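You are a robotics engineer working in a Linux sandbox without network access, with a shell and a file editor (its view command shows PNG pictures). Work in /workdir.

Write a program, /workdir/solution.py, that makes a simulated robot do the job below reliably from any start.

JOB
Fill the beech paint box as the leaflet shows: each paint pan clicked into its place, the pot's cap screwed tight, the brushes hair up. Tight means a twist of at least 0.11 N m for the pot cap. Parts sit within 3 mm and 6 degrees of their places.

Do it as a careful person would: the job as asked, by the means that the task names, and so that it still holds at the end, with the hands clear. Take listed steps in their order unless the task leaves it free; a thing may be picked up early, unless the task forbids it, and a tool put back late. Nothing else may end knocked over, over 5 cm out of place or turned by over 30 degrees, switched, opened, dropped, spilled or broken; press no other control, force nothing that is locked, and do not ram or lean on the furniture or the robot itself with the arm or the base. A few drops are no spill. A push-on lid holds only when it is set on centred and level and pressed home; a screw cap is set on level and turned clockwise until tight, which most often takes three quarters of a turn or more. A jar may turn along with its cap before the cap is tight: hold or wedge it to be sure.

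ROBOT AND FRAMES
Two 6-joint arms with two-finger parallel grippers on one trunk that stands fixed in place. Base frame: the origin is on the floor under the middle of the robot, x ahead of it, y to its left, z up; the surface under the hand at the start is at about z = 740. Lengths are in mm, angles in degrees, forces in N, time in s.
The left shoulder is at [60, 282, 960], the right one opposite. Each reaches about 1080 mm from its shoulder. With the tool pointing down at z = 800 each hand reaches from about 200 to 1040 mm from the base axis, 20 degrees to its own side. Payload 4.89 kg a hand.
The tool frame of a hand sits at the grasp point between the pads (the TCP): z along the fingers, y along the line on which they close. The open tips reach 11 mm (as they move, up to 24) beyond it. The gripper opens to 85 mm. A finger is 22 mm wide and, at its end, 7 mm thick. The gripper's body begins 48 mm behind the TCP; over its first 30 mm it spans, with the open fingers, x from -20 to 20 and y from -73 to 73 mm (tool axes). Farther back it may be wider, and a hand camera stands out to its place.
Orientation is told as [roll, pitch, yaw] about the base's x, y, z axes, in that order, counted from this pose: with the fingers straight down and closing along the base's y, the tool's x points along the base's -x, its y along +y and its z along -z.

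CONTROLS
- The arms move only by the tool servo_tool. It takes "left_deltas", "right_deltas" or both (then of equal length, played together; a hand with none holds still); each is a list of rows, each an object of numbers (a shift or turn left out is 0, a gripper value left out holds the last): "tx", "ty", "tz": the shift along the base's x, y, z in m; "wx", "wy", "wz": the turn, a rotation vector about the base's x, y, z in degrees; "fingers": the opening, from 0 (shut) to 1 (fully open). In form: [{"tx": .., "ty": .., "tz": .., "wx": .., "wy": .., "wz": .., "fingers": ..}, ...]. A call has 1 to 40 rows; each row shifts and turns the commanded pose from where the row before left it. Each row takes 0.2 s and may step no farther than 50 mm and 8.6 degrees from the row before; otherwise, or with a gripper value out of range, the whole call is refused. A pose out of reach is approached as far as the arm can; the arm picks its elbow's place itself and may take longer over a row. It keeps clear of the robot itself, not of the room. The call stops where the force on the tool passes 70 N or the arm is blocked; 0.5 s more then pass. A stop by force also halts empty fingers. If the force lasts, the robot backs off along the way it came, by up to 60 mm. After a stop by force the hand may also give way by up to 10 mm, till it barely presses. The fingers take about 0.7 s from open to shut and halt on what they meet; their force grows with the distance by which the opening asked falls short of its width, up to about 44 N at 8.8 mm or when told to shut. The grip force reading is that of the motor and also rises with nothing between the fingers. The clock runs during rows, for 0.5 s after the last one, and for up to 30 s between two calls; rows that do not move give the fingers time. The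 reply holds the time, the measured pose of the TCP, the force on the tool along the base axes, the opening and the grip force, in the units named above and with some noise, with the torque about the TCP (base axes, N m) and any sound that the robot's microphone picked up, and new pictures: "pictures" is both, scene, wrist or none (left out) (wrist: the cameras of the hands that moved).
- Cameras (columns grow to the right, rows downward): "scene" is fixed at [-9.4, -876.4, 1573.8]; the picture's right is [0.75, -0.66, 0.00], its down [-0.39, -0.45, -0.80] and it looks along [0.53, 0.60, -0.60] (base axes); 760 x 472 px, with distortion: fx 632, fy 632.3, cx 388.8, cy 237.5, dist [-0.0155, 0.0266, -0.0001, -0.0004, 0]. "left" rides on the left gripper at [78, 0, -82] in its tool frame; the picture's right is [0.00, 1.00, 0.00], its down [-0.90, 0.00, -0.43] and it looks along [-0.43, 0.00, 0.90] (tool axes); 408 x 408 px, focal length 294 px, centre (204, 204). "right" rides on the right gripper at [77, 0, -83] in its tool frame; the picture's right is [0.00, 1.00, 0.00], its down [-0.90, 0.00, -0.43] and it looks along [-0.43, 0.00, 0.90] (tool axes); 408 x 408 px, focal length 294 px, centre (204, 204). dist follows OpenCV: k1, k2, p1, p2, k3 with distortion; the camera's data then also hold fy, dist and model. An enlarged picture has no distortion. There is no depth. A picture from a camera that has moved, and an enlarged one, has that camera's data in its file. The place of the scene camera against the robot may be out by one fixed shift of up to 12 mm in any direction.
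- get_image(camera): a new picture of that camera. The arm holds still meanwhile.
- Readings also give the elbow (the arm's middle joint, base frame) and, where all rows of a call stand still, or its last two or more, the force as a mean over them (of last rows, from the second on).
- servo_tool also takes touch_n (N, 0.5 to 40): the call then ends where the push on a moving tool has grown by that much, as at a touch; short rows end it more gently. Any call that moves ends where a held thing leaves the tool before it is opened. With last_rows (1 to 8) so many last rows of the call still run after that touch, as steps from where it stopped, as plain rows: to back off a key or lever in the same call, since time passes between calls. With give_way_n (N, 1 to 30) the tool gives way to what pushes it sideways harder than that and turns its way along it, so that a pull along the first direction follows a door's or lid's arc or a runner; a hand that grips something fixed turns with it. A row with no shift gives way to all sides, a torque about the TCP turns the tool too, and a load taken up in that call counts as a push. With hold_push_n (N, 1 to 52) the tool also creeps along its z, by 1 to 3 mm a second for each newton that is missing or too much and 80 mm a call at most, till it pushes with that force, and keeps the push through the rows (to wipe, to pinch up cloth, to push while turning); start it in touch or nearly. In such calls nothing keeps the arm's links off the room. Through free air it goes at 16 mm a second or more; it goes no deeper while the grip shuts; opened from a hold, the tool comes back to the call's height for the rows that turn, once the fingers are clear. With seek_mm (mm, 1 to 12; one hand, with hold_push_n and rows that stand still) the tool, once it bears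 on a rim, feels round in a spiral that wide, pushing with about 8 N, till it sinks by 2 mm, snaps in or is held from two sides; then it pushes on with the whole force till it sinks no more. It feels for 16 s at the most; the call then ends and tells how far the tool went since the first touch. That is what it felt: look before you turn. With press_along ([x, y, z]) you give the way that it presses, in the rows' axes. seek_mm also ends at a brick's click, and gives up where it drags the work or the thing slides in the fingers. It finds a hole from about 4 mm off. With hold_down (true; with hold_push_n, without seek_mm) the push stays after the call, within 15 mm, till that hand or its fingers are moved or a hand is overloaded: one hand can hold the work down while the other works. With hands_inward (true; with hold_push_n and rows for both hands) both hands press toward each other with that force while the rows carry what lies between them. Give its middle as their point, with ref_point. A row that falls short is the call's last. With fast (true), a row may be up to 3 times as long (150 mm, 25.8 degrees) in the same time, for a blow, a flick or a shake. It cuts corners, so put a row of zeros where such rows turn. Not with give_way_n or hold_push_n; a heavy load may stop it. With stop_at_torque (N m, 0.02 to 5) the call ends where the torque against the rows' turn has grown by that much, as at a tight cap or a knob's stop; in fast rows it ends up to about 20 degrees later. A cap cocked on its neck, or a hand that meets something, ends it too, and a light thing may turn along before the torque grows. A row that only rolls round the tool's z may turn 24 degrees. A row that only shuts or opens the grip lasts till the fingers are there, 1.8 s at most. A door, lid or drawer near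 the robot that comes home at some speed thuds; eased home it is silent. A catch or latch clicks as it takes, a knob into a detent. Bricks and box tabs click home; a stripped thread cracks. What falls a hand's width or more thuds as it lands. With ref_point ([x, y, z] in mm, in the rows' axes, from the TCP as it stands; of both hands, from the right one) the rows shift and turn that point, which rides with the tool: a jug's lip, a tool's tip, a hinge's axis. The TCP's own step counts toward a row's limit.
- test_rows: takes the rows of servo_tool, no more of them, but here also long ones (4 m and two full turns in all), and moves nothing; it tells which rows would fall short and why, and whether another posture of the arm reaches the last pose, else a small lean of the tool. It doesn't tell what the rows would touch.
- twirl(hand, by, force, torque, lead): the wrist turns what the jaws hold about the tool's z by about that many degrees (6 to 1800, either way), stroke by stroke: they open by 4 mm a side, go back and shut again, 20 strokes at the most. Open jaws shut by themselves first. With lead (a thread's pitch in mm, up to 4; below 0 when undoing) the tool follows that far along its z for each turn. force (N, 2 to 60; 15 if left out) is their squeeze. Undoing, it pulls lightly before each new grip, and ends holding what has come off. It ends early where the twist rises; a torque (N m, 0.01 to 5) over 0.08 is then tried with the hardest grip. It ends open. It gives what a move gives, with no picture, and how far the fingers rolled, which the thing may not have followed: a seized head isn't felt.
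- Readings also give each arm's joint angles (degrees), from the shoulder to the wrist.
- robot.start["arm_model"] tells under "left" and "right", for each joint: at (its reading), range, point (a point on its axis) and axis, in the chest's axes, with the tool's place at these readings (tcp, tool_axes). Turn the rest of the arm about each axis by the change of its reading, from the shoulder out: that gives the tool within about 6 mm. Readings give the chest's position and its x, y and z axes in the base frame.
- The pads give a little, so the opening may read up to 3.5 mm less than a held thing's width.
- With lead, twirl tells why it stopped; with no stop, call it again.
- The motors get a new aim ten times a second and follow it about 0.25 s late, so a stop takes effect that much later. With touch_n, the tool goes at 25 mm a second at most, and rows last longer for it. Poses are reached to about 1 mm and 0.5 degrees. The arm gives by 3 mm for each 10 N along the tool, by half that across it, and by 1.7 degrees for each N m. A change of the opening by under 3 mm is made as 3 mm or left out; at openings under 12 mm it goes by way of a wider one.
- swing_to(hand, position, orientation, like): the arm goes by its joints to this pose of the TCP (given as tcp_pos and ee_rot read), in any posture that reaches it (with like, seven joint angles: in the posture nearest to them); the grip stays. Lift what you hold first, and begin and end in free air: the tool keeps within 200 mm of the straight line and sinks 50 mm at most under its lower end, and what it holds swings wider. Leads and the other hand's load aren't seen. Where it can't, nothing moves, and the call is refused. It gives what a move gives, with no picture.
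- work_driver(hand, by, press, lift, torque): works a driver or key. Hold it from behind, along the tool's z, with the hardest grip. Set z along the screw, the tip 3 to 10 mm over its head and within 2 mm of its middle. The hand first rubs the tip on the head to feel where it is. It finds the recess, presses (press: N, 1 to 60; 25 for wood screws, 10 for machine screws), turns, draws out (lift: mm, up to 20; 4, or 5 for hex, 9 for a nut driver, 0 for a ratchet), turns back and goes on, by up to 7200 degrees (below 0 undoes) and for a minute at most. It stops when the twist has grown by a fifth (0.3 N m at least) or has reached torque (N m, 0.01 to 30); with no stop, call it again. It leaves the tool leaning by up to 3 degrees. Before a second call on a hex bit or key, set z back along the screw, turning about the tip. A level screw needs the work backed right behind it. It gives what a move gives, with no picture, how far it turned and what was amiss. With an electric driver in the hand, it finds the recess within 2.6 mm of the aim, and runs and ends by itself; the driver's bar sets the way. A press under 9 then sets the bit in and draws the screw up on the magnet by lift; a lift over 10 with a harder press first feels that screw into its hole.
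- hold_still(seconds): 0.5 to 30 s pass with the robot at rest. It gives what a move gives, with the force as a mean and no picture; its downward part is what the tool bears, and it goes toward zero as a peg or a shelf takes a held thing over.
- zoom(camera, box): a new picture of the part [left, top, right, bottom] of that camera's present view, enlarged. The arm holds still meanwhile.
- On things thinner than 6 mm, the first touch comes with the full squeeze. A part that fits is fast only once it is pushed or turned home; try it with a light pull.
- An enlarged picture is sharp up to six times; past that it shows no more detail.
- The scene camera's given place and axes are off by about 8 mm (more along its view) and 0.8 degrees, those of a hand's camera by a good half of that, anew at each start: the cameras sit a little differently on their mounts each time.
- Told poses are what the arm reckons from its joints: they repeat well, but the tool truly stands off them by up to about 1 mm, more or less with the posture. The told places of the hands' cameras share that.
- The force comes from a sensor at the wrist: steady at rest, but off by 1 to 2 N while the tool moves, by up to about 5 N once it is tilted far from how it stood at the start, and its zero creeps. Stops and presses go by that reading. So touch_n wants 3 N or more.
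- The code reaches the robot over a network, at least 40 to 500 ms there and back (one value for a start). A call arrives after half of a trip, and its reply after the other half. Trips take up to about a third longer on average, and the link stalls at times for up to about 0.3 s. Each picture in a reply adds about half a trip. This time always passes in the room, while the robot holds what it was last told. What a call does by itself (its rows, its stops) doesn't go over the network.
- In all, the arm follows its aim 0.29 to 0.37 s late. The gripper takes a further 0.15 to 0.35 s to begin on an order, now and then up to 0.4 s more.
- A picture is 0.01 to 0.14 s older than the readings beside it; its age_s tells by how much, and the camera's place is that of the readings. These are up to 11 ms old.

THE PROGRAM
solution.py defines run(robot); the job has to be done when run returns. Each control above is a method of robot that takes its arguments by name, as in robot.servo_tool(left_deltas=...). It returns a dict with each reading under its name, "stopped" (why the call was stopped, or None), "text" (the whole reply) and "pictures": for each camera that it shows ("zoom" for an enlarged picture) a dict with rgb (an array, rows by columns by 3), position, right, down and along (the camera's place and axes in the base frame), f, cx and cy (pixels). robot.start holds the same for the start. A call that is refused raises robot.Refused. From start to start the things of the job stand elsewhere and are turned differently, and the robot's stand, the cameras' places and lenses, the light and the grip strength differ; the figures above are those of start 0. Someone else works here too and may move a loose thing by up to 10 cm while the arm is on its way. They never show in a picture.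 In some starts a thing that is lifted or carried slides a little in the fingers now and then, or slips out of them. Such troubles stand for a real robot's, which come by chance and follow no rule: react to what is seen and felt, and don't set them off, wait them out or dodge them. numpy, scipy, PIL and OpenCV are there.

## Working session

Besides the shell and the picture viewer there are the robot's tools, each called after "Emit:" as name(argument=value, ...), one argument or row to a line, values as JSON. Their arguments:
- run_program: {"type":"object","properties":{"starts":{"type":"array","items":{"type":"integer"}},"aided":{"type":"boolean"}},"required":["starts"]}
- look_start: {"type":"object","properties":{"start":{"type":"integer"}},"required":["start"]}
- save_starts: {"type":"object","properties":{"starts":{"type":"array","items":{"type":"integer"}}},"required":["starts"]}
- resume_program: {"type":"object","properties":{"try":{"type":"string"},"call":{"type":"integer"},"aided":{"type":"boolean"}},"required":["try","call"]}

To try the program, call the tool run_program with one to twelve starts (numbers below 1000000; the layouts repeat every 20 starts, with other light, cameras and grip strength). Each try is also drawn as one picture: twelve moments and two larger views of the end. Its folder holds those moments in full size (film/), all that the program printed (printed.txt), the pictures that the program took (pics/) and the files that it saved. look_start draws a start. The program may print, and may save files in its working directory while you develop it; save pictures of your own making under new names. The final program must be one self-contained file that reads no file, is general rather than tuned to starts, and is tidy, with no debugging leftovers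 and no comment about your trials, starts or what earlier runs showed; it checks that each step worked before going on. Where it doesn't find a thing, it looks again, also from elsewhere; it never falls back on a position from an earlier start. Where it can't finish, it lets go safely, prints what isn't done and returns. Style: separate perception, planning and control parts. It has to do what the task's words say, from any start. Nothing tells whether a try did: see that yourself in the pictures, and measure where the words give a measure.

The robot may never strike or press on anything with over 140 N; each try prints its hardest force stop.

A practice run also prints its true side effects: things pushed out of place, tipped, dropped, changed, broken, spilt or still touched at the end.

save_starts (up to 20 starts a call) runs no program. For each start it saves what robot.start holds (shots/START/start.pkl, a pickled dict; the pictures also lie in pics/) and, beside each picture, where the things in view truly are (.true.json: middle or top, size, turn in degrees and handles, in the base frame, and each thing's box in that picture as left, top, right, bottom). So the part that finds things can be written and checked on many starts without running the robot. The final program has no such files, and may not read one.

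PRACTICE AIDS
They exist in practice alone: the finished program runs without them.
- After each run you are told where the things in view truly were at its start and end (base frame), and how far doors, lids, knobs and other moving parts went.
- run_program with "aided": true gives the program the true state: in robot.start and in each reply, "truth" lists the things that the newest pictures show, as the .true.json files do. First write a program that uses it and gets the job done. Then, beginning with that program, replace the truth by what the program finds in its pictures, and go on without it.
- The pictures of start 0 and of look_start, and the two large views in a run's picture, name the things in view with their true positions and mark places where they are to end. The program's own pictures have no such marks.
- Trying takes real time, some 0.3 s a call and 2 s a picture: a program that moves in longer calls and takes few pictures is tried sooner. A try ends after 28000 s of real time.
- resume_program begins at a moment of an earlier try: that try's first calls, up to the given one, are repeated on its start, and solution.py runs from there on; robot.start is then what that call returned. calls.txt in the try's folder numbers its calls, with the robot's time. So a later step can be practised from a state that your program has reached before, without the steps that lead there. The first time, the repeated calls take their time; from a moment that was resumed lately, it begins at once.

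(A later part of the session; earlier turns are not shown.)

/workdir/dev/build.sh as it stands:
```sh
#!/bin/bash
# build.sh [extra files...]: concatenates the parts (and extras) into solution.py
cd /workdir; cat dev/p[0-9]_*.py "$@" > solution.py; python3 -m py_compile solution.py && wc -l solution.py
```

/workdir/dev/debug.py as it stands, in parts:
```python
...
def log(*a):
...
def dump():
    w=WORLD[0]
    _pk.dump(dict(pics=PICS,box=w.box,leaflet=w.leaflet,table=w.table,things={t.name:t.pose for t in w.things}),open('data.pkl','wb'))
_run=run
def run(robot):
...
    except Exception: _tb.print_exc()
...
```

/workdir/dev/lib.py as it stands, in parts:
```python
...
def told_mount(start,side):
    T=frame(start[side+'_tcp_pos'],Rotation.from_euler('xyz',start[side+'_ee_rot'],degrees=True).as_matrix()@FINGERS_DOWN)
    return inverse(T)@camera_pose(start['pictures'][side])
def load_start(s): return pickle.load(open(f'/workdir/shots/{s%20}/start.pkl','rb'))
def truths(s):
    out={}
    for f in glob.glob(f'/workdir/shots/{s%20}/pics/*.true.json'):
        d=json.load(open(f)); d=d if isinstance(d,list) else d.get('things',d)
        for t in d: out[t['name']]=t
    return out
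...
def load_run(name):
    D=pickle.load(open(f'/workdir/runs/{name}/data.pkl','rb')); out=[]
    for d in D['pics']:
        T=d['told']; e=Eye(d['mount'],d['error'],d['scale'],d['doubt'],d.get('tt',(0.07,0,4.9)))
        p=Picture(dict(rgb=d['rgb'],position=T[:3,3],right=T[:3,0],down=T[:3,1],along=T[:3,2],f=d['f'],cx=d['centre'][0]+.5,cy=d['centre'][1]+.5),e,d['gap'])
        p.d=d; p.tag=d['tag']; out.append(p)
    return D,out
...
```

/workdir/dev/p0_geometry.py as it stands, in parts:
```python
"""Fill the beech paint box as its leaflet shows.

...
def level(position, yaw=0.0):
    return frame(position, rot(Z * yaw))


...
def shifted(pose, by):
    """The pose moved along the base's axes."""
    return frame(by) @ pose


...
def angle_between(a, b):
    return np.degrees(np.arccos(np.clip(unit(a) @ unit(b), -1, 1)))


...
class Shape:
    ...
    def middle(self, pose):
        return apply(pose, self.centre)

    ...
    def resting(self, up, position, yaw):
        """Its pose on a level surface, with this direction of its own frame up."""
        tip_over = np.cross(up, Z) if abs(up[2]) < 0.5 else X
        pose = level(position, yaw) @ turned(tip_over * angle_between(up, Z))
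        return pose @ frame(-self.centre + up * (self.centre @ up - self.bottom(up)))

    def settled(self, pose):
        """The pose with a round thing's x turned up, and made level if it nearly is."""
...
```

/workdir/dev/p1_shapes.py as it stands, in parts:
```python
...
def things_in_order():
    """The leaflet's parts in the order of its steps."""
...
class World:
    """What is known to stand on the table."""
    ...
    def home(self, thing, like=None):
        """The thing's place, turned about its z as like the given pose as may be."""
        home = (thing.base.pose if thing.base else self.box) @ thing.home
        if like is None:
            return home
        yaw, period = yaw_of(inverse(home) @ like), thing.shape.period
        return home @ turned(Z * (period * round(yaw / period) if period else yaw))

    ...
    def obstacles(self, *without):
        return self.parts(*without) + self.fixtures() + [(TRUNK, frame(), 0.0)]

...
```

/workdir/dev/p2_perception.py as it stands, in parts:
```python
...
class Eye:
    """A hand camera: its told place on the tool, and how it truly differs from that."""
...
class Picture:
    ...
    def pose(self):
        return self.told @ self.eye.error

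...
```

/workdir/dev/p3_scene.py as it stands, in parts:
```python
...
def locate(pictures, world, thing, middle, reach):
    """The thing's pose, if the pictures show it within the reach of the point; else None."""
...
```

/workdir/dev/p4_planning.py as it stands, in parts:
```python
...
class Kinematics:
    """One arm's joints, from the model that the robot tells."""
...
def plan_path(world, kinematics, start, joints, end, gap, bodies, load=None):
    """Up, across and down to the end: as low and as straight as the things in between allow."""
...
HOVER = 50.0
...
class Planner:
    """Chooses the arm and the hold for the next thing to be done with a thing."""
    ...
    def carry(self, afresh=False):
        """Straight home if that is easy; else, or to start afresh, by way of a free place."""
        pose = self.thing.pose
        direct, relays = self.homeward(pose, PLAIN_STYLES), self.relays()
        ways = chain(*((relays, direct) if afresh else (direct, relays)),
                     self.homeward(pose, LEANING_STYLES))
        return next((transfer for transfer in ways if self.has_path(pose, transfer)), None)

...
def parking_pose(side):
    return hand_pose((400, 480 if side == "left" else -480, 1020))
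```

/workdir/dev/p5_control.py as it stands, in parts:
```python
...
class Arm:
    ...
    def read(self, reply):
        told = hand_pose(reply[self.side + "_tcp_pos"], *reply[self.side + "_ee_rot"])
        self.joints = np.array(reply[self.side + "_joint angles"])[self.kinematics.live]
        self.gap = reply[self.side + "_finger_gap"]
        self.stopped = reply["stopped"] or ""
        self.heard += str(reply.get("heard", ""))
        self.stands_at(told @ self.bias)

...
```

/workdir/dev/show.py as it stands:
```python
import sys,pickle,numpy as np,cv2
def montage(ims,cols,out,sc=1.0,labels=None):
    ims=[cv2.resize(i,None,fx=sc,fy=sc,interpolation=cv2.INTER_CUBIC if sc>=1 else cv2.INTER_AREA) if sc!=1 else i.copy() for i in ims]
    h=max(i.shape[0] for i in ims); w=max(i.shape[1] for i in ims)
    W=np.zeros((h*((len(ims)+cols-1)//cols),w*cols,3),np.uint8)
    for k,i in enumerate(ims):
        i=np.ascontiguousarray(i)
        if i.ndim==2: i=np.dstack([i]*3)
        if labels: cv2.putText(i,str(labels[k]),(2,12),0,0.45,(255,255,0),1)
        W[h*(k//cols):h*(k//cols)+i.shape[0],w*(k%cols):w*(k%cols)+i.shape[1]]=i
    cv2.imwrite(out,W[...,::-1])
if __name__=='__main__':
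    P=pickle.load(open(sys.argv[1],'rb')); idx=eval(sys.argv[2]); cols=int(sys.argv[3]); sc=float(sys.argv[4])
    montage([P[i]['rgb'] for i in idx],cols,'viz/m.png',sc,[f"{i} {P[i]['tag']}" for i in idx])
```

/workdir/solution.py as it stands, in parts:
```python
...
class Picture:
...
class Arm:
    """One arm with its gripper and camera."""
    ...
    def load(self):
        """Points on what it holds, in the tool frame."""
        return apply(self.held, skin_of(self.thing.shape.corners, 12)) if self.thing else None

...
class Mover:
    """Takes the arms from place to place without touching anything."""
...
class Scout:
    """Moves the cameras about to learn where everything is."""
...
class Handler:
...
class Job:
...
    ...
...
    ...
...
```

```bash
        seen = fit(pictures, BOX, box, (3, 2, 1, 0.5) if rough else (1, 0.5),
                   (10, 10, 0.8, 0.15, 0.15, 4), world.parts(),
                   level((*box[:2, 3], arm.table), yaw_of(box)))
        log('box', round(seen.support, 2), round(seen.length), P6(inverse(world.box) @ seen.pose))
        if seen.support < 0.5:
            raise Trouble("the box is not where it was")
        world.move_box(seen.pose)
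        return shift < 0.8 and turn < 2.5 and result.support > 0.65 * self.support

    def seated(self, arm, thing):
        """Measures the thing in its place, where it has to be."""
        world, shape = self.world, thing.shape
        home = world.home(thing, thing.pose)
        picture = arm.look(shape.middle(home), 2 * shape.radius + 25)
        result = fit([picture], shape, home, (4, 2, 1.2, 0.7) if shape.slender else (1.5, 1, 0.7),
                     (3, 3, 0.3, 2, 2, 4), world.screens(thing))
        aside, _, turn = world.off_home(thing, result.pose)
        log('seated', round(result.support, 2), round(result.length), round(looks_like(picture, thing, result.pose), 2), P6(inverse(home) @ result.pose))
        if result.support < 0.5 or aside > 2.5 or turn > 6:
            raise Trouble("it does not sit in its place")
        thing.pose = shifted(home, (result.pose - home)[:3, 3] * [1, 1, 0])


class Handler:
    """Takes things up, puts them in their places and fastens them."""

    def __init__(self, world, mover):
        self.world, self.mover, self.gauge = world, mover, Gauge(world)

    def advance(self, thing, afresh):
        """Takes the thing into its place, or a step nearer to it."""
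        arm = None
        if not self.world.on_seat(thing, thing.pose):
            thing.fast = False
            transfer = self.take(thing, lambda planner: planner.carry(afresh))
            arm = transfer.arm
            arm.rise(HOVER)
            if not transfer.home:
                return self.set_down(arm, transfer.goal)
            self.put_home(arm, transfer.goal, trusting=afresh)
        elif thing.shape is CAP and not thing.fast:
            arm = self.take(thing, Planner.regrip).arm
            self.screw(arm)
            arm.let_go()
        if thing.shape is PAN and not thing.fast:
            arm = self.press(thing)
        if arm:
            self.gauge.seated(arm, thing)
        thing.done = True

    def approach(self, thing, plan):
        """Brings a hand over the thing as planned, and measures the thing from there."""
        for _ in range(4):
            transfer, expected = plan(Planner(self.world, self.mover.arms, thing)), thing.pose
            if transfer is None:
                raise Trouble("no hand can get at it")
            log('plan', thing.name, transfer.arm.side, transfer.home, P6(transfer.hold), round(transfer.width), thing.shape.middle(transfer.goal))
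            self.mover.send(transfer.arm, shifted(expected @ transfer.hold, Z * HOVER),
                            transfer.opening if transfer.width else 0)
            self.gauge.lying(transfer.arm, thing)
            if apart(expected, thing.pose) < 3:
                return transfer
        raise Trouble("it does not keep its place")

    def take(self, thing, plan):
        transfer = self.approach(thing, plan)
        arm, grasp = transfer.arm, thing.pose @ transfer.hold
        arm.go(shifted(grasp, Z * (HOVER - 10)))
        if arm.feel(grasp, step=5):
            brief(arm, 'met')
            raise Trouble("the fingers met something")
        arm.fingers(0)
        brief(arm, 'gripped')
        if not -4.5 < arm.gap - transfer.width < 2:
            arm.fingers(transfer.opening)
            raise Trouble("the fingers did not get hold of it")
        self.gauge.grip(arm, thing)
        return transfer

    def set_down(self, arm, pose):
        self.mover.send(arm, shifted(pose @ inverse(arm.held), Z * HOVER))
        self.lower_and_let_go(arm)

    def lower_and_let_go(self, arm):
        arm.feel_down(arm.thing.shape.lowest(arm.thing.pose) - self.world.table + 8, step=4)
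        brief(arm, 'set down')
        arm.let_go()

    def height(self, thing):
        return self.world.off_home(thing, thing.pose)[1]

    def measure(self, arm, rough, trusting):
        if not self.gauge.over_seat(arm, rough) and not trusting:
            raise Trouble("it slid in the fingers")

    def line_up(self, arm, trusting):
        """Brings the held thing to a little above its seat, always from straight above."""
        world, thing = self.world, arm.thing
        for _ in range(3):
            home = world.home(thing, thing.pose)
            pose = shifted(home, Z * (thing.depth + 4)) @ inverse(arm.held)
            if norm(rotvec(pose @ inverse(arm.pose))) < 0.7:
                pose = shifted(home, Z * (thing.depth + 4))
                pose = shifted(arm.pose, (pose - thing.pose)[:3, 3])
            above = shifted(pose, 6 * Z)
            arm.move(line(arm.pose, above, LOADED_STEP) + [above] + line(above, pose, 3))
            self.measure(arm, False, trusting)
            aside, _, turn = world.off_home(thing, thing.pose)
            log('miss', P6(inverse(world.home(thing, thing.pose)) @ thing.pose))
            if aside < (1.0 if thing.shape.slender else 0.45) and turn < 1.5:
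                return

    def put_home(self, arm, goal, trusting):
        thing = arm.thing
        self.mover.send(arm, shifted(goal @ inverse(arm.held), Z * HOVER))
        self.measure(arm, True, trusting)
        arm.heard = ""
        for _ in range(3):
            self.line_up(arm, trusting)
            arm.feel_down(thing.depth + 12)
            brief(arm, f'touch at {self.height(thing):.1f}')
            if self.height(thing) < thing.entered:
                break
            arm.rise(8)
        else:
            raise Trouble("it does not go in")
        if thing.shape is PAN:
            if "snap" not in arm.heard:
                arm.feel_down(25, 24, 2)
                brief(arm, f'press {self.height(thing):.1f}')
            thing.fast = "snap" in arm.heard
        if thing.shape is CAP:
            self.screw(arm)
        arm.let_go()

    def press(self, pan):
        """Presses a pan that lies in its slot home with the shut fingers."""
        arm = self.approach(pan, Planner.press).arm
        arm.heard = ""
        arm.feel_down(HOVER + 14, step=5)
        brief(arm, 'on top')
        arm.send([{}] * 8, hold_push_n=50)
        brief(arm, 'pressed')
        arm.rise(HOVER)
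        pan.fast = True
        return arm

    def screw(self, arm):
        """Turns the held cap clockwise, stroke by stroke, until it is down and tight."""
        world, cap = self.world, arm.thing
        for _ in range(12):
            stroke = free_roll(world, arm, cap, -6)
            if stroke:
                arm.move(stroke, hold_push_n=6, stop_at_torque=0.12)
                brief(arm, f'stroke {len(stroke)} j6 {arm.joints[5]:.0f} h {self.height(cap):.1f}')
            if stroke and "torque" in arm.stopped:
                if self.height(cap) > 2.2:
                    self.turn_back(arm)
                    continue
                last_bit = free_roll(world, arm, cap, -1.5)[:14]
                if last_bit:
                    arm.move(last_bit, hold_push_n=12, stop_at_torque=0.2)
                    brief(arm, f'tight j6 {arm.joints[5]:.0f} h {self.height(cap):.1f}')
                    if "torque" in arm.stopped:
                        cap.fast = True
                        return
            self.change_grip(arm)
        raise Trouble("it does not get tight")

    def turn_back(self, arm):
        """Eases a cap that has jammed before it was down."""
        arm.move(free_roll(self.world, arm, arm.thing, 6)[:30] or [arm.pose], hold_push_n=4)

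    def change_grip(self, arm):
        """Opens the fingers, turns the hand back as far as it goes and takes the cap again."""
        cap, pose, gap = arm.thing, arm.pose, arm.gap
        arm.thing = None
        arm.fingers(gap + 9)
        arm.go(shifted(pose, Z * 4))
        arm.move([*free_roll(self.world, arm, cap, 8), ] or [arm.pose])
        arm.go(shifted(arm.pose, Z * (pose[2, 3] - arm.pose[2, 3])))
        arm.fingers(0)
        brief(arm, 'regripped')
        if abs(arm.gap - gap) > 3:
            arm.fingers(gap + 9)
            raise Trouble("the fingers did not get hold of it")
        arm.hold(cap, cap.pose)


class Job:
    """The leaflet's steps in their order, each checked and, if need be, tried again."""

    def __init__(self, robot):
        self.world = World(things_in_order())
        self.mover = Mover(self.world, [Arm(robot, side) for side in ("left", "right")])
        self.scout, self.handler = Scout(self.world, self.mover), Handler(self.world, self.mover)

    def free_hands(self):
        """Puts back whatever is still held, and lifts a hand that is down among the things."""
        for arm in self.mover.arms:
            if arm.thing and arm.thing.base and self.world.on_seat(arm.thing, arm.thing.pose):
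                arm.let_go()
            if arm.thing:
                thing = arm.thing
                try:
                    arm.rise(max(0, HOVER - self.handler.height(thing)))
                    self.handler.set_down(arm, arm.source)
                except Trouble:
                    if arm.thing:
                        self.handler.lower_and_let_go(arm)
            if arm.pose[2, 3] < self.world.table + 120:
                arm.rise(HOVER)

    def fill_in(self, thing):
        troubles, shaken = 0, False
        for _ in range(16):
            try:
                if shaken:
                    self.free_hands()
                    self.scout.check_box()
                    if troubles % 4 == 0:
                        self.scout.take_stock()
                if shaken or thing.pose is None:
                    self.scout.find(thing)
                afresh, shaken = shaken and troubles % 3 == 0, False
                self.handler.advance(thing, afresh)
            except Trouble as trouble:
                print(f"{thing.name}: {trouble}")
                log('TROUBLE', thing.name, trouble)
                troubles, shaken = troubles + 1, True
            if thing.done or troubles == 9:
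                break
        self.free_hands()

    def fill_box(self):
        self.scout.survey()
        for _ in range(3):
            for thing in self.world.things:
                TAG[0] = thing.name
                if not thing.done and (thing.base is None or thing.base.done):
                    self.fill_in(thing)
            for thing in self.scout.inspect():
                thing.done = False
            if all(thing.done for thing in self.world.things):
                break

    def finish(self):
        try:
            self.free_hands()
            for arm in self.mover.busy_first():
                self.mover.park(arm)
        except Trouble as trouble:
            print(f"The hands could not be parked: {trouble}")
        undone = [thing.name for thing in self.world.things if not thing.done]
        print("Not done: " + ", ".join(undone) if undone else "The paint box is filled.")


def run(robot):
    job = Job(robot)
    try:
        job.fill_box()
    except Trouble as trouble:
        print(f"Stopped: {trouble}")
    finally:
        job.finish()
E
cat > dev/debug.py <<'E'


# ---- development only ----
import pickle as _pk, time as _tm, traceback as _tb
np.set_printoptions(precision=2,suppress=True,linewidth=200)
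PICS=[]; TAG=['']
def P6(T): return np.r_[T[:3,3],rotvec(T)]
_look=Arm.look
def _look2(self,point=None,width=None):
    p=_look(self,point,width); p.index=len(PICS); w=WORLD[0]
    PICS.append(dict(rgb=p.rgb.astype(np.uint8),told=p.told,f=p.told_focus,centre=p.centre,gap=p.gap,side=self.side,mount=self.eye.mount,error=self.eye.error,scale=self.eye.scale,doubt=self.eye.doubt,tt=self.eye.table_tint,tag=TAG[0],tcp=self.pose,point=point,width=width,held=self.held,source=self.source,thing=self.thing and self.thing.name,box=w.box,table=w.table,leaflet=w.leaflet,rests=dict(w.brush_rests),things={t.name:(t.pose,t.done) for t in w.things}))
    return p
Arm.look=_look2
WORLD=[]
_winit=World.__init__
def _winit2(self,*a,**k): _winit(self,*a,**k); WORLD[:]=[self]
World.__init__=_winit2
CLOCK=[0,None,0]
_read=Arm.read
def _read2(self,reply):
    _read(self,reply); CLOCK[0]=reply['clock']; CLOCK[1]=reply; self.reply=reply
Arm.read=_read2
_LOG=open('log.txt','w')
def log(*a):
    print(f'[{CLOCK[0]:.0f}s p{len(PICS)}]',*a,file=_LOG,flush=True)
def brief(arm,tag=''):
    r=arm.reply; s=arm.side
    log(tag,r[s+'_tcp_pos'],r[s+'_ee_rot'],'F',r[s+'_wrist_force'],'M',r[s+'_moment'],'gap',r[s+'_finger_gap'],r[s+'_grip_force'],'|',(r['stopped'] or '')[:70],r.get('heard',''))
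def dump():
    w=WORLD[0]
    _pk.dump(dict(pics=PICS,box=w.box,leaflet=w.leaflet,table=w.table,things={t.name:t.pose for t in w.things}),open('data.pkl','wb'))
_run=run
def run(robot):
    try: MAIN(robot)
    except Exception: _tb.print_exc()
    finally: dump(); print('cpu',_tm.process_time(),'clock',CLOCK[0],'pics',len(PICS))
MAIN=_run
E
python3 - <<'E'
p='/workdir/dev/lib.py'
s=open(p).read()
s=s.replace("from show import montage","from show import montage\nTAG=['']\nVERBOSE=[True]\ndef log(*a):\n    if VERBOSE[0]: print(*a)\ndef brief(*a): pass")
s=s.replace("e=Eye(d['mount'],d['error'],d['scale'],d['doubt'])","e=Eye(d['mount'],d['error'],d['scale'],d['doubt'],d.get('tt',(0.07,0,4.9)))")
s+='''
def world_at(p):
    d=p.d; w=World(things_in_order(),d['table'],d['box'],d['leaflet'],d['rests'])
    for t in w.things: t.pose,t.done=d['things'][t.name]
    return w
def named(w,n): return [t for t in w.things if t.name.startswith(n)][0]
'''
open(p,'w').write(s)
E
dev/build.sh dev/debug.py; python3 -m pyflakes solution.py 2>/dev/null | head
```

```text
2154 solution.py
```

```bash
cd /workdir; cat > dev/t11.py <<'E'
exec(open('dev/lib.py').read())
class A:
    def __init__(s,st,side):
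        s.side=side; s.kinematics=Kinematics(st,side); s.joints=s.kinematics.solve(parking_pose(side)); s.busy=False; s.eye=Eye(told_mount(st,side)); s.pose=parking_pose(side)
LF={0:(892,-30,.5),1:(824,-186,.5),2:(756,-30,2),3:(732,30,-4),4:(752,-14,-1),5:(752,-34,-1),6:(748,138,.5),7:(748,114,2),8:(748,-174,-1),9:(848,94,.5)}
def mk(s,flip=0):
    st=load_start(s); tr=truths(s); arms=[A(st,'left'),A(st,'right')]
    w=World(things_in_order()); b=tr['beech paint box']; w.box=level([*b['centre'][:2],740],b['yaw']); w.leaflet=level([*LF[s][:2],740],LF[s][2])
    for t in w.things:
        n={'eraser':'block eraser','dish':'mixing dish','pot':'square water pot','cap':'pot cap'}.get(t.name,t.name.replace(' pan',' paint pan').replace(' brush',' paintbrush'))
        if n not in tr: continue
        d=tr[n]
        if 'brush' in n:
            yaw=(d['yaw']+90)%180-90-90+180*flip
            t.pose=t.shape.settled(t.shape.resting(-X,[*d['centre'][:2],751.5],yaw))
            w.brush_rests[n]=level([*t.pose[:2,3],740],yaw)
        else: t.pose=level([*d['centre'][:2],740],d['yaw'])
    return w,arms
def solve(w,arms,t):
    out=[]
    for k in range(4):
        t0=time.time(); m=Planner(w,arms,t).carry(); t1=time.time()
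        if m is None: out.append(f'{t.name}:NONE t{t1-t0:.1f}'); break
        a=m.arm; p0=shifted(t.pose@m.hold,Z*HOVER); p1=shifted(m.goal@m.hold,Z*HOVER)
        pa=plan_path(w,a.kinematics,a.pose,a.joints,p0,m.opening,w.obstacles())
        out.append(f"{t.name.split()[0]}:{a.side[0]}{'' if m.home else '*'} w{m.width:.0f} l{angle_between(p0[:3,2],-Z):.0f}/{angle_between(p1[:3,2],-Z):.0f} p{pa and len(pa)} t{t1-t0:.1f}")
        for o in arms:
            o.busy=o is a; o.pose=shifted(p1,Z*30) if o is a else parking_pose(o.side); o.joints=o.kinematics.solve(o.pose)
        t.pose=m.goal
        if m.home: t.done=True; break
    return out
if __name__=='__main__':
  for s in eval(sys.argv[1]):
    for flip in (0,1):
        w,arms=mk(s,flip); out=[]
        for t in w.things:
            if t.base and t.base.pose is None: t.base.pose=w.home(t.base)
            if t.pose is None or (flip and not t.shape.slender): t.pose=w.home(t); t.done=True; continue
            o=solve(w,arms,t)
            if t.shape.slender or len(o)>1 or ' l0/0' not in o[0]: out+=o
        print(s,flip,' | '.join(out))
E
time python3 dev/t11.py "range(10)"
```

```text
0 0 red:l* w19 l0/0 p12 t0.8 | red:l w30 l0/0 p12 t0.1 | red:r w9 l27/63 p12 t0.3 | green:r w9 l27/63 p21 t0.5
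0 1 red:r w9 l27/63 p12 t0.3 | green:r w9 l27/63 p14 t0.5
1 0 red:r w9 l27/63 p5 t0.2 | green:r w9 l27/63 p20 t0.4
1 1 red:r w9 l27/63 p10 t0.5 | green:r w9 l27/63 p14 t0.4
2 0 brown:l w30 l9/9 p17 t0.4 | red:r w9 l27/63 p11 t0.3 | green:r w9 l27/63 p21 t0.2
2 1 red:l w9 l27/63 p17 t0.3 | green:l w9 l27/63 p12 t0.4
3 0 red:l w9 l27/63 p12 t0.4 | green:r w9 l27/63 p12 t0.4
3 1 red:l w9 l27/63 p16 t0.4 | green:l w9 l18/72 p11 t0.5
4 0 beige:l* w19 l0/0 p10 t0.8 | beige:l w30 l0/0 p12 t0.1 | brown:l w30 l9/9 p14 t0.2 | red:r w9 l27/63 p14 t0.3 | green:r w9 l27/63 p18 t0.6
4 1 red:l w9 l27/63 p17 t0.4 | green:l w9 l27/63 p12 t0.4
5 0 beige:l* w19 l18/18 p15 t1.2 | beige:l w30 l0/0 p12 t0.2 | red:r w9 l27/63 p12 t0.2 | green:r w9 l27/63 p21 t0.2
5 1 red:l w9 l27/63 p19 t0.4 | green:l w9 l27/63 p25 t0.5
6 0 red:l w9 l27/63 p6 t0.4 | green:l w9 l27/63 p21 t0.4
6 1 red:l w9 l27/63 p15 t0.4 | green:l w9 l27/63 p13 t0.4
7 0 red:l w9 l27/63 p11 t0.4 | green:l w9 l27/63 p21 t0.4
7 1 red:l w9 l27/63 p16 t0.4 | green:l w9 l27/63 p13 t0.4
8 0 red:r w9 l27/63 p4 t0.2 | green:r w9 l27/63 p17 t0.4
8 1 red:l w9 l27/63 p20 t0.3 | green:l w9 l27/63 p24 t0.4
9 0 red:l w9 l27/63 p13 t0.4 | green:r w9 l27/63 p13 t0.2
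9 1 red:l w9 l27/63 p16 t0.4 | green:l w9 l27/63 p13 t0.4
real	0m48.540s
user	0m48.981s
sys	0m0.166s
```

```bash
cd /workdir; cat > dev/t22.py <<'E'
exec(open('dev/lib.py').read())
D,P=load_run('010_start0')
w=World(things_in_order(),740,D['box'],D['leaflet'])
for n,idx in (('red b',[64,65]),('green b',[66,67])):
    t=named(w,n); t0=time.time()
    mid=P[idx[0]].d['point']
    pose=locate([P[i] for i in idx],w,t,mid,20); print(time.time()-t0, t.shape.middle(pose), t.shape.middle(D['things'][t.name]))
t=named(w,'black'); t0=time.time()
pose=locate([P[i] for i in (249,250,252)],w,t,np.array([720,250,758.]),105); print(time.time()-t0,pose)
E
python3 dev/t22.py
```

```text
  judge red brush support 0.65 length 574 colour 0.96 [ 752.45 -277.84  754.14] up [1.   0.05 0.01]
  judge red brush support 0.86 length 573 colour 0.91 [ 752.79 -278.    755.12] up [ 0.92  0.4  -0.01]
  judge red brush support 0.0 length 0 colour 0.05 [ 644.44 -105.62  825.22] up [-0.  0.  1.]
locate red brush evidence 234 [ 752.79 -278.    755.12] up [ 0.92  0.4  -0.01]
1.2362620830535889 [ 752.79 -278.    755.12] [ 643.82 -106.13  870.06]
  judge green brush support 0.79 length 583 colour 0.87 [ 801.3  -271.16  755.48] up [ 1.   -0.01 -0.01]
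  judge green brush support 0.81 length 584 colour 0.86 [ 801.27 -271.28  755.51] up [ 0.94  0.34 -0.01]
  judge green brush support 0.0 length 0 colour 0.1 [636.1  -63.43 823.84] up [-0.  0.  1.]
locate green brush evidence 210 [ 801.27 -271.28  755.51] up [ 0.94  0.34 -0.01]
1.858916997909546 [ 801.27 -271.28  755.51] [ 801.31 -271.27  755.51]
  judge black pan support 0.22 length 410 colour 0.91 [695.81 294.94 751.83] up [-0.    1.    0.03]
  judge black pan support 0.39 length 483 colour 0.91 [695.34 289.93 745.26] up [ 1.   -0.01 -0.07]
  judge black pan support 0.27 length 546 colour 0.95 [721.63 275.02 758.28] up [ 1.    0.03 -0.03]
  judge black pan support 0.24 length 506 colour 0.96 [742.06 131.81 764.79] up [ 0.99  0.03 -0.13]
  judge black pan support 0.32 length 462 colour 1.0 [706.81 287.24 763.65] up [0.05 1.   0.03]
  judge black pan support 0.45 length 727 colour 0.37 [711.44 288.84 747.32] up [ 0. -0.  1.]
  judge black pan support 0.43 length 542 colour 1.0 [706.65 289.86 744.46] up [ 1.   -0.    0.01]
  judge black pan support 0.71 length 470 colour 1.0 [711.39 288.9  747.27] up [ 0.01  0.   -1.  ]
  judge black pan support 0.27 length 476 colour 0.88 [698.16 296.26 757.94] up [-0.54  0.83  0.16]
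  judge black pan support 0.44 length 605 colour 0.91 [696.27 295.38 759.83] up [0.97 0.05 0.25]
  judge black pan support 0.39 length 429 colour 0.94 [725.18 282.39 750.13] up [ 0.94  0.22 -0.28]
  judge black pan support 0.54 length 511 colour 0.96 [745.4  125.95 754.5 ] up [ 0.94 -0.18 -0.28]
  judge black pan support 0.46 length 490 colour 1.0 [704.93 283.3  766.93] up [-0.18  0.98  0.07]
  judge black pan support 0.43 length 727 colour 0.37 [711.63 288.7  747.61] up [-0.06 -0.01  1.  ]
  judge black pan support 0.52 length 454 colour 1.0 [712.23 289.25 750.29] up [ 0.68 -0.06 -0.73]
  judge black pan support 0.73 length 434 colour 1.0 [712.04 288.84 746.71] up [-0.09 -0.01 -1.  ]
  judge black pan support 0.26 length 189 colour 0.07 [723.83  28.28 766.21] up [-0.02  0.01  1.  ]
locate black pan evidence 123 [711.39 288.9  747.27] up [ 0.01  0.   -1.  ]
13.766860008239746 [[ -0.91   0.4    0.   711.39]
 [  0.4    0.91  -0.   288.9 ]
 [ -0.    -0.    -1.   752.27]
 [  0.     0.     0.     1.  ]]
```

```bash
cd /workdir; head -5 runs/010_start0/calls.txt | cut -c1-200; tail -2 runs/010_start0/calls.txt | cut -c1-200; cat >> dev/debug.py <<'E'
CALLS=[0]; CHECK={}
class _Count:
    def __init__(s,r): s.r=r; s.start=r.start; s.Refused=r.Refused
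    def __getattr__(s,n):
        f=getattr(s.r,n)
        def g(**k): CALLS[0]+=1; return f(**k)
        return g
def checkpoint(job,tag):
    w=job.world
    CHECK[CALLS[0]]=dict(tag=tag,box=w.box,table=w.table,leaflet=w.leaflet,rests=dict(w.brush_rests),things={t.name:(t.pose,t.done,t.fast) for t in w.things},
        arms=[dict(mount=a.eye.mount,error=a.eye.error,scale=a.eye.scale,doubt=a.eye.doubt,tt=a.eye.table_tint,bias=a.bias,busy=a.busy,table=a.table,kin=dict(a.kinematics.__dict__),wide=dict(rgb=np.zeros((408,408,3),np.uint8),position=a.wide.told[:3,3],right=a.wide.told[:3,0],down=a.wide.told[:3,1],along=a.wide.told[:3,2],f=a.wide.told_focus,cx=204,cy=204)) for a in job.mover.arms])
    _pk.dump(CHECK,open('check.pkl','wb')); log('checkpoint',CALLS[0],tag)
_fill=Job.fill_in
def _fill2(self,thing): checkpoint(self,thing.name); _fill(self,thing)
Job.fill_in=_fill2
_insp=Scout.inspect
def _insp2(self): TAG[0]='inspect'; checkpoint(self,'inspect'); return _insp(self)
Scout.inspect=_insp2
def restore(robot,c):
    job=Job.__new__(Job); w=job.world=World(things_in_order(),c['table'],c['box'],c['leaflet'],c['rests']); arms=[]
    for t in w.things: t.pose,t.done,t.fast=c['things'][t.name]
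    for side,d in zip(('left','right'),c['arms']):
        a=Arm.__new__(Arm); a.robot=robot; a.side=side; a.kinematics=Kinematics.__new__(Kinematics); a.kinematics.__dict__.update(d['kin'])
        a.bias,a.busy,a.table=d['bias'],d['busy'],d['table']; a.thing=a.held=a.source=None; a.heard=''
        a.eye=Eye(d['mount'],d['error'],d['scale'],d['doubt'],d['tt']); a.read(robot.start); a.wide=Picture(d['wide'],a.eye,85); arms.append(a)
    job.mover=Mover(w,arms); job.scout=Scout(w,job.mover); job.handler=Handler(w,job.mover); job.scout.survey=lambda:None
    return job
def named(w,n): return [t for t in w.things if t.name.startswith(n)][0]
MAIN=lambda robot:_run(_Count(robot))
E
cat > dev/resume.py <<'E'
# usage: resume.py RUN TAG [exp.py]  -> builds solution.py that resumes at that checkpoint
import sys,pickle,base64,zlib,subprocess
C=pickle.load(open(f'/workdir/runs/{sys.argv[1]}/check.pkl','rb'))
k=[k for k,c in C.items() if c['tag'].startswith(sys.argv[2])][0]
open('/workdir/dev/_res.py','w').write(f'''
import base64 as _b, zlib as _z
_C=_pk.loads(_z.decompress(_b.b64decode({base64.b64encode(zlib.compress(pickle.dumps(C[k])))!r})))
def EXP(job):
    try: job.fill_box()
    finally: job.finish()
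def MAIN(robot):
    CALLS[0]={k}; EXP(restore(_Count(robot),_C))
''')
subprocess.run(['/workdir/dev/build.sh','dev/debug.py','dev/_res.py']+sys.argv[3:]); print('call',k)
E
dev/build.sh dev/debug.py
```

```text
1 1.1 s servo_tool
2 2.4 s servo_tool
3 5.4 s servo_tool
4 7.5 s servo_tool
5 7.9 s zoom
626 941.3 s zoom
627 941.9 s zoom
2183 solution.py
```

Emit:
run_program(
  starts=[0,1,2],
  aided=true,
)

```text
start 0: the program ran to its end; ended at 576 s after 306 calls; force stops 0; side effects: none; picture: runs/013_start0/film.png
truly, at the start (base frame, mm): beech paint box middle [682.0, 7.0, 763.0], turned 101.0 degrees; red paintbrush middle [752.0, -280.0, 756.0], turned -176.0 degrees; green paintbrush middle [801.0, -273.0, 756.0], turned 8.0 degrees; mixing dish middle [656.0, -218.0, 748.0], turned -136.0 degrees; square water pot middle [884.0, -345.0, 762.0], turned 105.0 degrees; block eraser middle [572.0, -172.0, 748.0], turned 151.0 degrees; yellow paint pan middle [846.0, 403.0, 745.0], turned 40.0 degrees; orange paint pan middle [778.0, 237.0, 745.0], turned 154.0 degrees; red paint pan middle [849.0, 102.0, 745.0], turned 100.0 degrees; pink paint pan middle [561.0, 240.0, 745.0], turned 120.0 degrees; purple paint pan middle [717.0, 228.0, 745.0], turned -91.0 degrees; blue paint pan middle [778.0, 305.0, 745.0], turned -109.0 degrees; teal paint pan middle [563.0, 421.0, 745.0], turned -152.0 degrees; green paint pan middle [922.0, 288.0, 745.0], turned 117.0 degrees; beige paint pan middle [639.0, 231.0, 745.0], turned 33.0 degrees; brown paint pan middle [816.0, -19.0, 745.0], turned -4.0 degrees
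truly, at the end (base frame, mm): beech paint box middle [683.0, 7.0, 763.0], turned 101.0 degrees; red paintbrush middle [752.0, -280.0, 756.0], turned -176.0 degrees; green paintbrush middle [801.0, -273.0, 756.0], turned 8.0 degrees; mixing dish middle [656.0, -218.0, 748.0], turned -136.0 degrees; square water pot middle [884.0, -345.0, 762.0], turned 105.0 degrees; block eraser middle [572.0, -172.0, 748.0], turned 151.0 degrees; yellow paint pan middle [692.0, -94.0, 766.0], turned -79.0 degrees; orange paint pan middle [778.0, 237.0, 745.0], turned 154.0 degrees; red paint pan middle [849.0, 102.0, 745.0], turned 100.0 degrees; pink paint pan middle [561.0, 240.0, 745.0], turned 120.0 degrees; purple paint pan middle [717.0, 228.0, 745.0], turned -91.0 degrees; blue paint pan middle [778.0, 305.0, 745.0], turned -109.0 degrees; teal paint pan middle [563.0, 421.0, 745.0], turned -152.0 degrees; green paint pan middle [922.0, 288.0, 745.0], turned 117.0 degrees; beige paint pan middle [639.0, 231.0, 745.0], turned 33.0 degrees; brown paint pan middle [816.0, -19.0, 745.0], turned -4.0 degrees
no clear way for the arm
black pan: there is no clear way for the arm
black pan: there is no clear way for the arm
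black pan: there is no clear way for the arm
black pan: there is no clear way for the arm
black pan: there is no clear way for the arm
eraser: there is no clear way for the arm
eraser: there is no clear way for the arm
eraser: there is no clear way for the arm
eraser: there is no clear way for the arm
eraser: there is no clear way for the arm
eraser: there is no clear way for the arm
eraser: there is no clear way for the arm
eraser: there is no clear way for the arm
eraser: there is no clear way for the arm
dish: there is no clear way for the arm
dish: there is no clear way for the arm
dish: there is no clear way for the arm
dish: there is no clear way for the arm
dish: there is no clear way for the arm
dish: there is no clear way for the arm
dish: there is no clear way for the arm
dish: there is no clear way for the arm
dish: there is no clear way for the arm
pot: there is no clear way for the arm
pot: there is no clear way for the arm
pot: there is no clear way for the arm
pot: there is no clear way for the arm
pot: there is no clear way for the arm
pot: there is no clear way for the arm
pot: there is no clear way for the arm
pot: there is no clear way for the arm
pot: there is no clear way for the arm
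red brush: there is no clear way for the arm
red brush: there is no clear way for the arm
red brush: there is no clear way for the arm
red brush: there is no clear way for the arm
red brush: there is no clear way for the arm
red brush: there is no clear way for the arm
red brush: there is no clear way for the arm
red brush: there is no clear way for the arm
red brush: there is no clear way for the arm
green brush: there is no clear way for the arm
green brush: there is no clear way for the arm
green brush: there is no clear way for the arm
green brush: there is no clear way for the arm
green brush: there is no clear way for the arm
green brush: there is no clear way for the arm
green brush: there is no clear way for the arm
green brush: there is no clear way for the arm
green brush: there is no clear way for the arm
Stopped: there is no clear way for the arm
The hands could not be parked: there is no clear way for the arm
Not done: yellow pan, orange pan, red pan, pink pan, purple pan, blue pan, teal pan, green pan, beige pan, brown pan, grey pan, black pan, eraser, dish, pot, cap, red brush, green brush
cpu 199.032706239 clock 575.8 pics 165

start 1: the program ran to its end; ended at 428 s after 290 calls; force stops 0; side effects: none; picture: runs/013_start1/film.png
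truly, at the start (base frame, mm): beech paint box middle [682.0, -60.0, 763.0], turned -89.0 degrees; red paintbrush middle [690.0, -356.0, 756.0], turned -157.0 degrees; green paintbrush middle [734.0, -334.0, 756.0], turned 27.0 degrees; mixing dish middle [569.0, -272.0, 748.0], turned 158.0 degrees; square water pot middle [582.0, -357.0, 762.0], turned 91.0 degrees; block eraser middle [699.0, -518.0, 748.0], turned 75.0 degrees; yellow paint pan middle [785.0, 401.0, 745.0], turned 142.0 degrees; orange paint pan middle [721.0, 360.0, 745.0], turned -139.0 degrees; red paint pan middle [722.0, 225.0, 745.0], turned -90.0 degrees; pink paint pan middle [938.0, 156.0, 745.0], turned -111.0 degrees; purple paint pan middle [551.0, 241.0, 745.0], turned 113.0 degrees; blue paint pan middle [660.0, -247.0, 745.0], turned 90.0 degrees; teal paint pan middle [655.0, 101.0, 745.0], turned -86.0 degrees; green paint pan middle [453.0, 83.0, 745.0], turned -141.0 degrees; beige paint pan middle [712.0, 125.0, 745.0], turned -29.0 degrees; brown paint pan middle [724.0, -242.0, 745.0], turned -73.0 degrees
truly, at the end (base frame, mm): beech paint box middle [683.0, -60.0, 763.0], turned -89.0 degrees; red paintbrush middle [690.0, -356.0, 756.0], turned -157.0 degrees; green paintbrush middle [734.0, -334.0, 756.0], turned 27.0 degrees; mixing dish middle [569.0, -272.0, 748.0], turned 158.0 degrees; square water pot middle [582.0, -357.0, 762.0], turned 91.0 degrees; block eraser middle [699.0, -518.0, 748.0], turned 75.0 degrees; yellow paint pan middle [691.0, 41.0, 766.0], turned 91.0 degrees; orange paint pan middle [692.0, 18.0, 766.0], turned -88.0 degrees; red paint pan middle [692.0, -4.0, 766.0], turned -88.0 degrees; pink paint pan middle [693.0, -27.0,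 766.0], turned -89.0 degrees; purple paint pan middle [693.0, -50.0, 766.0], turned 91.0 degrees; blue paint pan middle [694.0, -72.0, 766.0], turned 91.0 degrees; teal paint pan middle [636.0, 40.0, 766.0], turned -89.0 degrees; green paint pan middle [451.0, 77.0, 745.0], turned -140.0 degrees; beige paint pan middle [712.0, 125.0, 745.0], turned -29.0 degrees; brown paint pan middle [724.0, -242.0, 745.0], turned -73.0 degrees
r the arm
black pan: there is no clear way for the arm
black pan: there is no clear way for the arm
black pan: there is no clear way for the arm
black pan: there is no clear way for the arm
black pan: there is no clear way for the arm
black pan: there is no clear way for the arm
black pan: there is no clear way for the arm
eraser: there is no clear way for the arm
eraser: there is no clear way for the arm
eraser: there is no clear way for the arm
eraser: there is no clear way for the arm
eraser: there is no clear way for the arm
eraser: there is no clear way for the arm
eraser: there is no clear way for the arm
eraser: there is no clear way for the arm
eraser: there is no clear way for the arm
dish: there is no clear way for the arm
dish: there is no clear way for the arm
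dish: there is no clear way for the arm
dish: there is no clear way for the arm
dish: there is no clear way for the arm
dish: there is no clear way for the arm
dish: there is no clear way for the arm
dish: there is no clear way for the arm
dish: there is no clear way for the arm
pot: there is no clear way for the arm
pot: there is no clear way for the arm
pot: there is no clear way for the arm
pot: there is no clear way for the arm
pot: there is no clear way for the arm
pot: there is no clear way for the arm
pot: there is no clear way for the arm
pot: there is no clear way for the arm
pot: there is no clear way for the arm
red brush: there is no clear way for the arm
red brush: there is no clear way for the arm
red brush: there is no clear way for the arm
red brush: there is no clear way for the arm
red brush: there is no clear way for the arm
red brush: there is no clear way for the arm
red brush: there is no clear way for the arm
red brush: there is no clear way for the arm
red brush: there is no clear way for the arm
green brush: there is no clear way for the arm
green brush: there is no clear way for the arm
green brush: there is no clear way for the arm
green brush: there is no clear way for the arm
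green brush: there is no clear way for the arm
green brush: there is no clear way for the arm
green brush: there is no clear way for the arm
green brush: there is no clear way for the arm
green brush: there is no clear way for the arm
Stopped: there is no clear way for the arm
The hands could not be parked: there is no clear way for the arm
Not done: green pan, beige pan, brown pan, grey pan, black pan, eraser, dish, pot, cap, red brush, green brush
cpu 477.770511123 clock 427.5 pics 136

start 2: the program ran to its end; ended at 596 s after 342 calls; force stops 0; side effects: none; picture: runs/013_start2/film.png
truly, at the start (base frame, mm): beech paint box middle [583.0, 57.0, 763.0], turned -162.0 degrees; red paintbrush middle [596.0, -200.0, 756.0], turned -174.0 degrees; green paintbrush middle [644.0, -192.0, 756.0], turned 10.0 degrees; mixing dish middle [480.0, -111.0, 748.0], turned -148.0 degrees; square water pot middle [661.0, -347.0, 762.0], turned 152.0 degrees; block eraser middle [436.0, -226.0, 748.0], turned 78.0 degrees; yellow paint pan middle [686.0, 272.0, 745.0], turned -110.0 degrees; orange paint pan middle [733.0, 361.0, 745.0], turned -62.0 degrees; red paint pan middle [527.0, 477.0, 745.0], turned 101.0 degrees; pink paint pan middle [694.0, -93.0, 745.0], turned 143.0 degrees; purple paint pan middle [627.0, 206.0, 745.0], turned -71.0 degrees; blue paint pan middle [538.0, 252.0, 745.0], turned 121.0 degrees; teal paint pan middle [646.0, 377.0, 745.0], turned 84.0 degrees; green paint pan middle [587.0, 341.0, 745.0], turned -110.0 degrees; beige paint pan middle [545.0, 198.0, 745.0], turned 99.0 degrees; brown paint pan middle [855.0, 239.0, 745.0], turned -116.0 degrees
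truly, at the end (base frame, mm): beech paint box middle [583.0, 57.0, 763.0], turned -162.0 degrees; red paintbrush middle [596.0, -200.0, 756.0], turned -174.0 degrees; green paintbrush middle [644.0, -192.0, 756.0], turned 10.0 degrees; square water pot middle [661.0, -347.0, 762.0], turned 152.0 degrees; block eraser middle [436.0, -226.0, 748.0], turned 78.0 degrees; yellow paint pan middle [682.0, 78.0, 766.0], turned -162.0 degrees; orange paint pan middle [733.0, 361.0, 745.0], turned -62.0 degrees; red paint pan middle [527.0, 477.0, 745.0], turned 101.0 degrees; purple paint pan middle [627.0, 206.0, 745.0], turned -71.0 degrees; blue paint pan middle [538.0, 252.0, 745.0], turned 121.0 degrees; teal paint pan middle [646.0, 377.0, 745.0], turned 84.0 degrees; green paint pan middle [587.0, 341.0, 745.0], turned -110.0 degrees; beige paint pan middle [545.0, 198.0, 745.0], turned 99.0 degrees; brown paint pan middle [855.0, 239.0, 745.0], turned -116.0 degrees; grey paint pan middle [451.0, 300.0, 745.0], turned 153.0 degrees; black paint pan middle [401.0, 162.0, 745.0], turned -115.0 degrees
(pose), 20)
  File "solution.py", line 1761, in examine
    self.mover.send(arm, pose, OPEN)
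    ~~~~~~~~~~~~~~~^^^^^^^^^^^^^^^^^
  File "solution.py", line 1596, in send
    self.travel(arm, pose, gap)
    ~~~~~~~~~~~^^^^^^^^^^^^^^^^
  File "solution.py", line 1586, in travel
    arm.move(path, gap)
    ~~~~~~~~^^^^^^^^^^^
  File "solution.py", line 1522, in move
    if not options and (norm(miss[:3, 3]) > 8 or norm(rotvec(miss)) > 4):
                                                      ~~~~~~^^^^^^
  File "solution.py", line 35, in rotvec
    return Rotation.from_matrix(matrix[:3, :3]).as_rotvec(degrees=True)
           ~~~~~~~~~~~~~~~~~~~~^^^^^^^^^^^^^^^^
  File "scipy/spatial/transform/_rotation.pyx", line 1143, in scipy.spatial.transform._rotation.Rotation.from_matrix
ValueError: Non-positive determinant (left-handed or null coordinate frame) in rotation matrix 0: [[0. 0. 0.]
 [0. 0. 0.]
 [0. 0. 0.]].

During handling of the above exception, another exception occurred:

Traceback (most recent call last):
  File "solution.py", line 2151, in run
    try: MAIN(robot)
         ~~~~^^^^^^^
  File "solution.py", line 2183, in <lambda>
    MAIN=lambda robot:_run(_Count(robot))
                      ~~~~^^^^^^^^^^^^^^^
  File "solution.py", line 2117, in run
    job.finish()
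    ~~~~~~~~~~^^
  File "solution.py", line 2103, in finish
    self.mover.park(arm)
    ~~~~~~~~~~~~~~~^^^^^
  File "solution.py", line 1590, in park
    self.travel(arm, parking_pose(arm.side))
    ~~~~~~~~~~~^^^^^^^^^^^^^^^^^^^^^^^^^^^^^
  File "solution.py", line 1580, in travel
    path = plan_path(self.world, arm.kinematics, arm.pose, arm.joints, pose,
  File "solution.py", line 1191, in plan_path
    path = crossing(kinematics, corners, (start, end), (joints, last), step)
  File "solution.py", line 1166, in crossing
    swept = np.r_[0, np.cumsum([norm(rotvec(b @ a.T)) + 1e-6 for a, b in zip(turns, turns[1:])])]
                                     ~~~~~~^^^^^^^^^
  File "solution.py", line 35, in rotvec
    return Rotation.from_matrix(matrix[:3, :3]).as_rotvec(degrees=True)
           ~~~~~~~~~~~~~~~~~~~~^^^^^^^^^^^^^^^^
  File "scipy/spatial/transform/_rotation.pyx", line 1143, in scipy.spatial.transform._rotation.Rotation.from_matrix
ValueError: Non-positive determinant (left-handed or null coordinate frame) in rotation matrix 0: [[ 0.  0. -0.]
 [ 0.  0. -0.]
 [-0. -0.  0.]].
cpu 139.607871862 clock 596.0 pics 189
```

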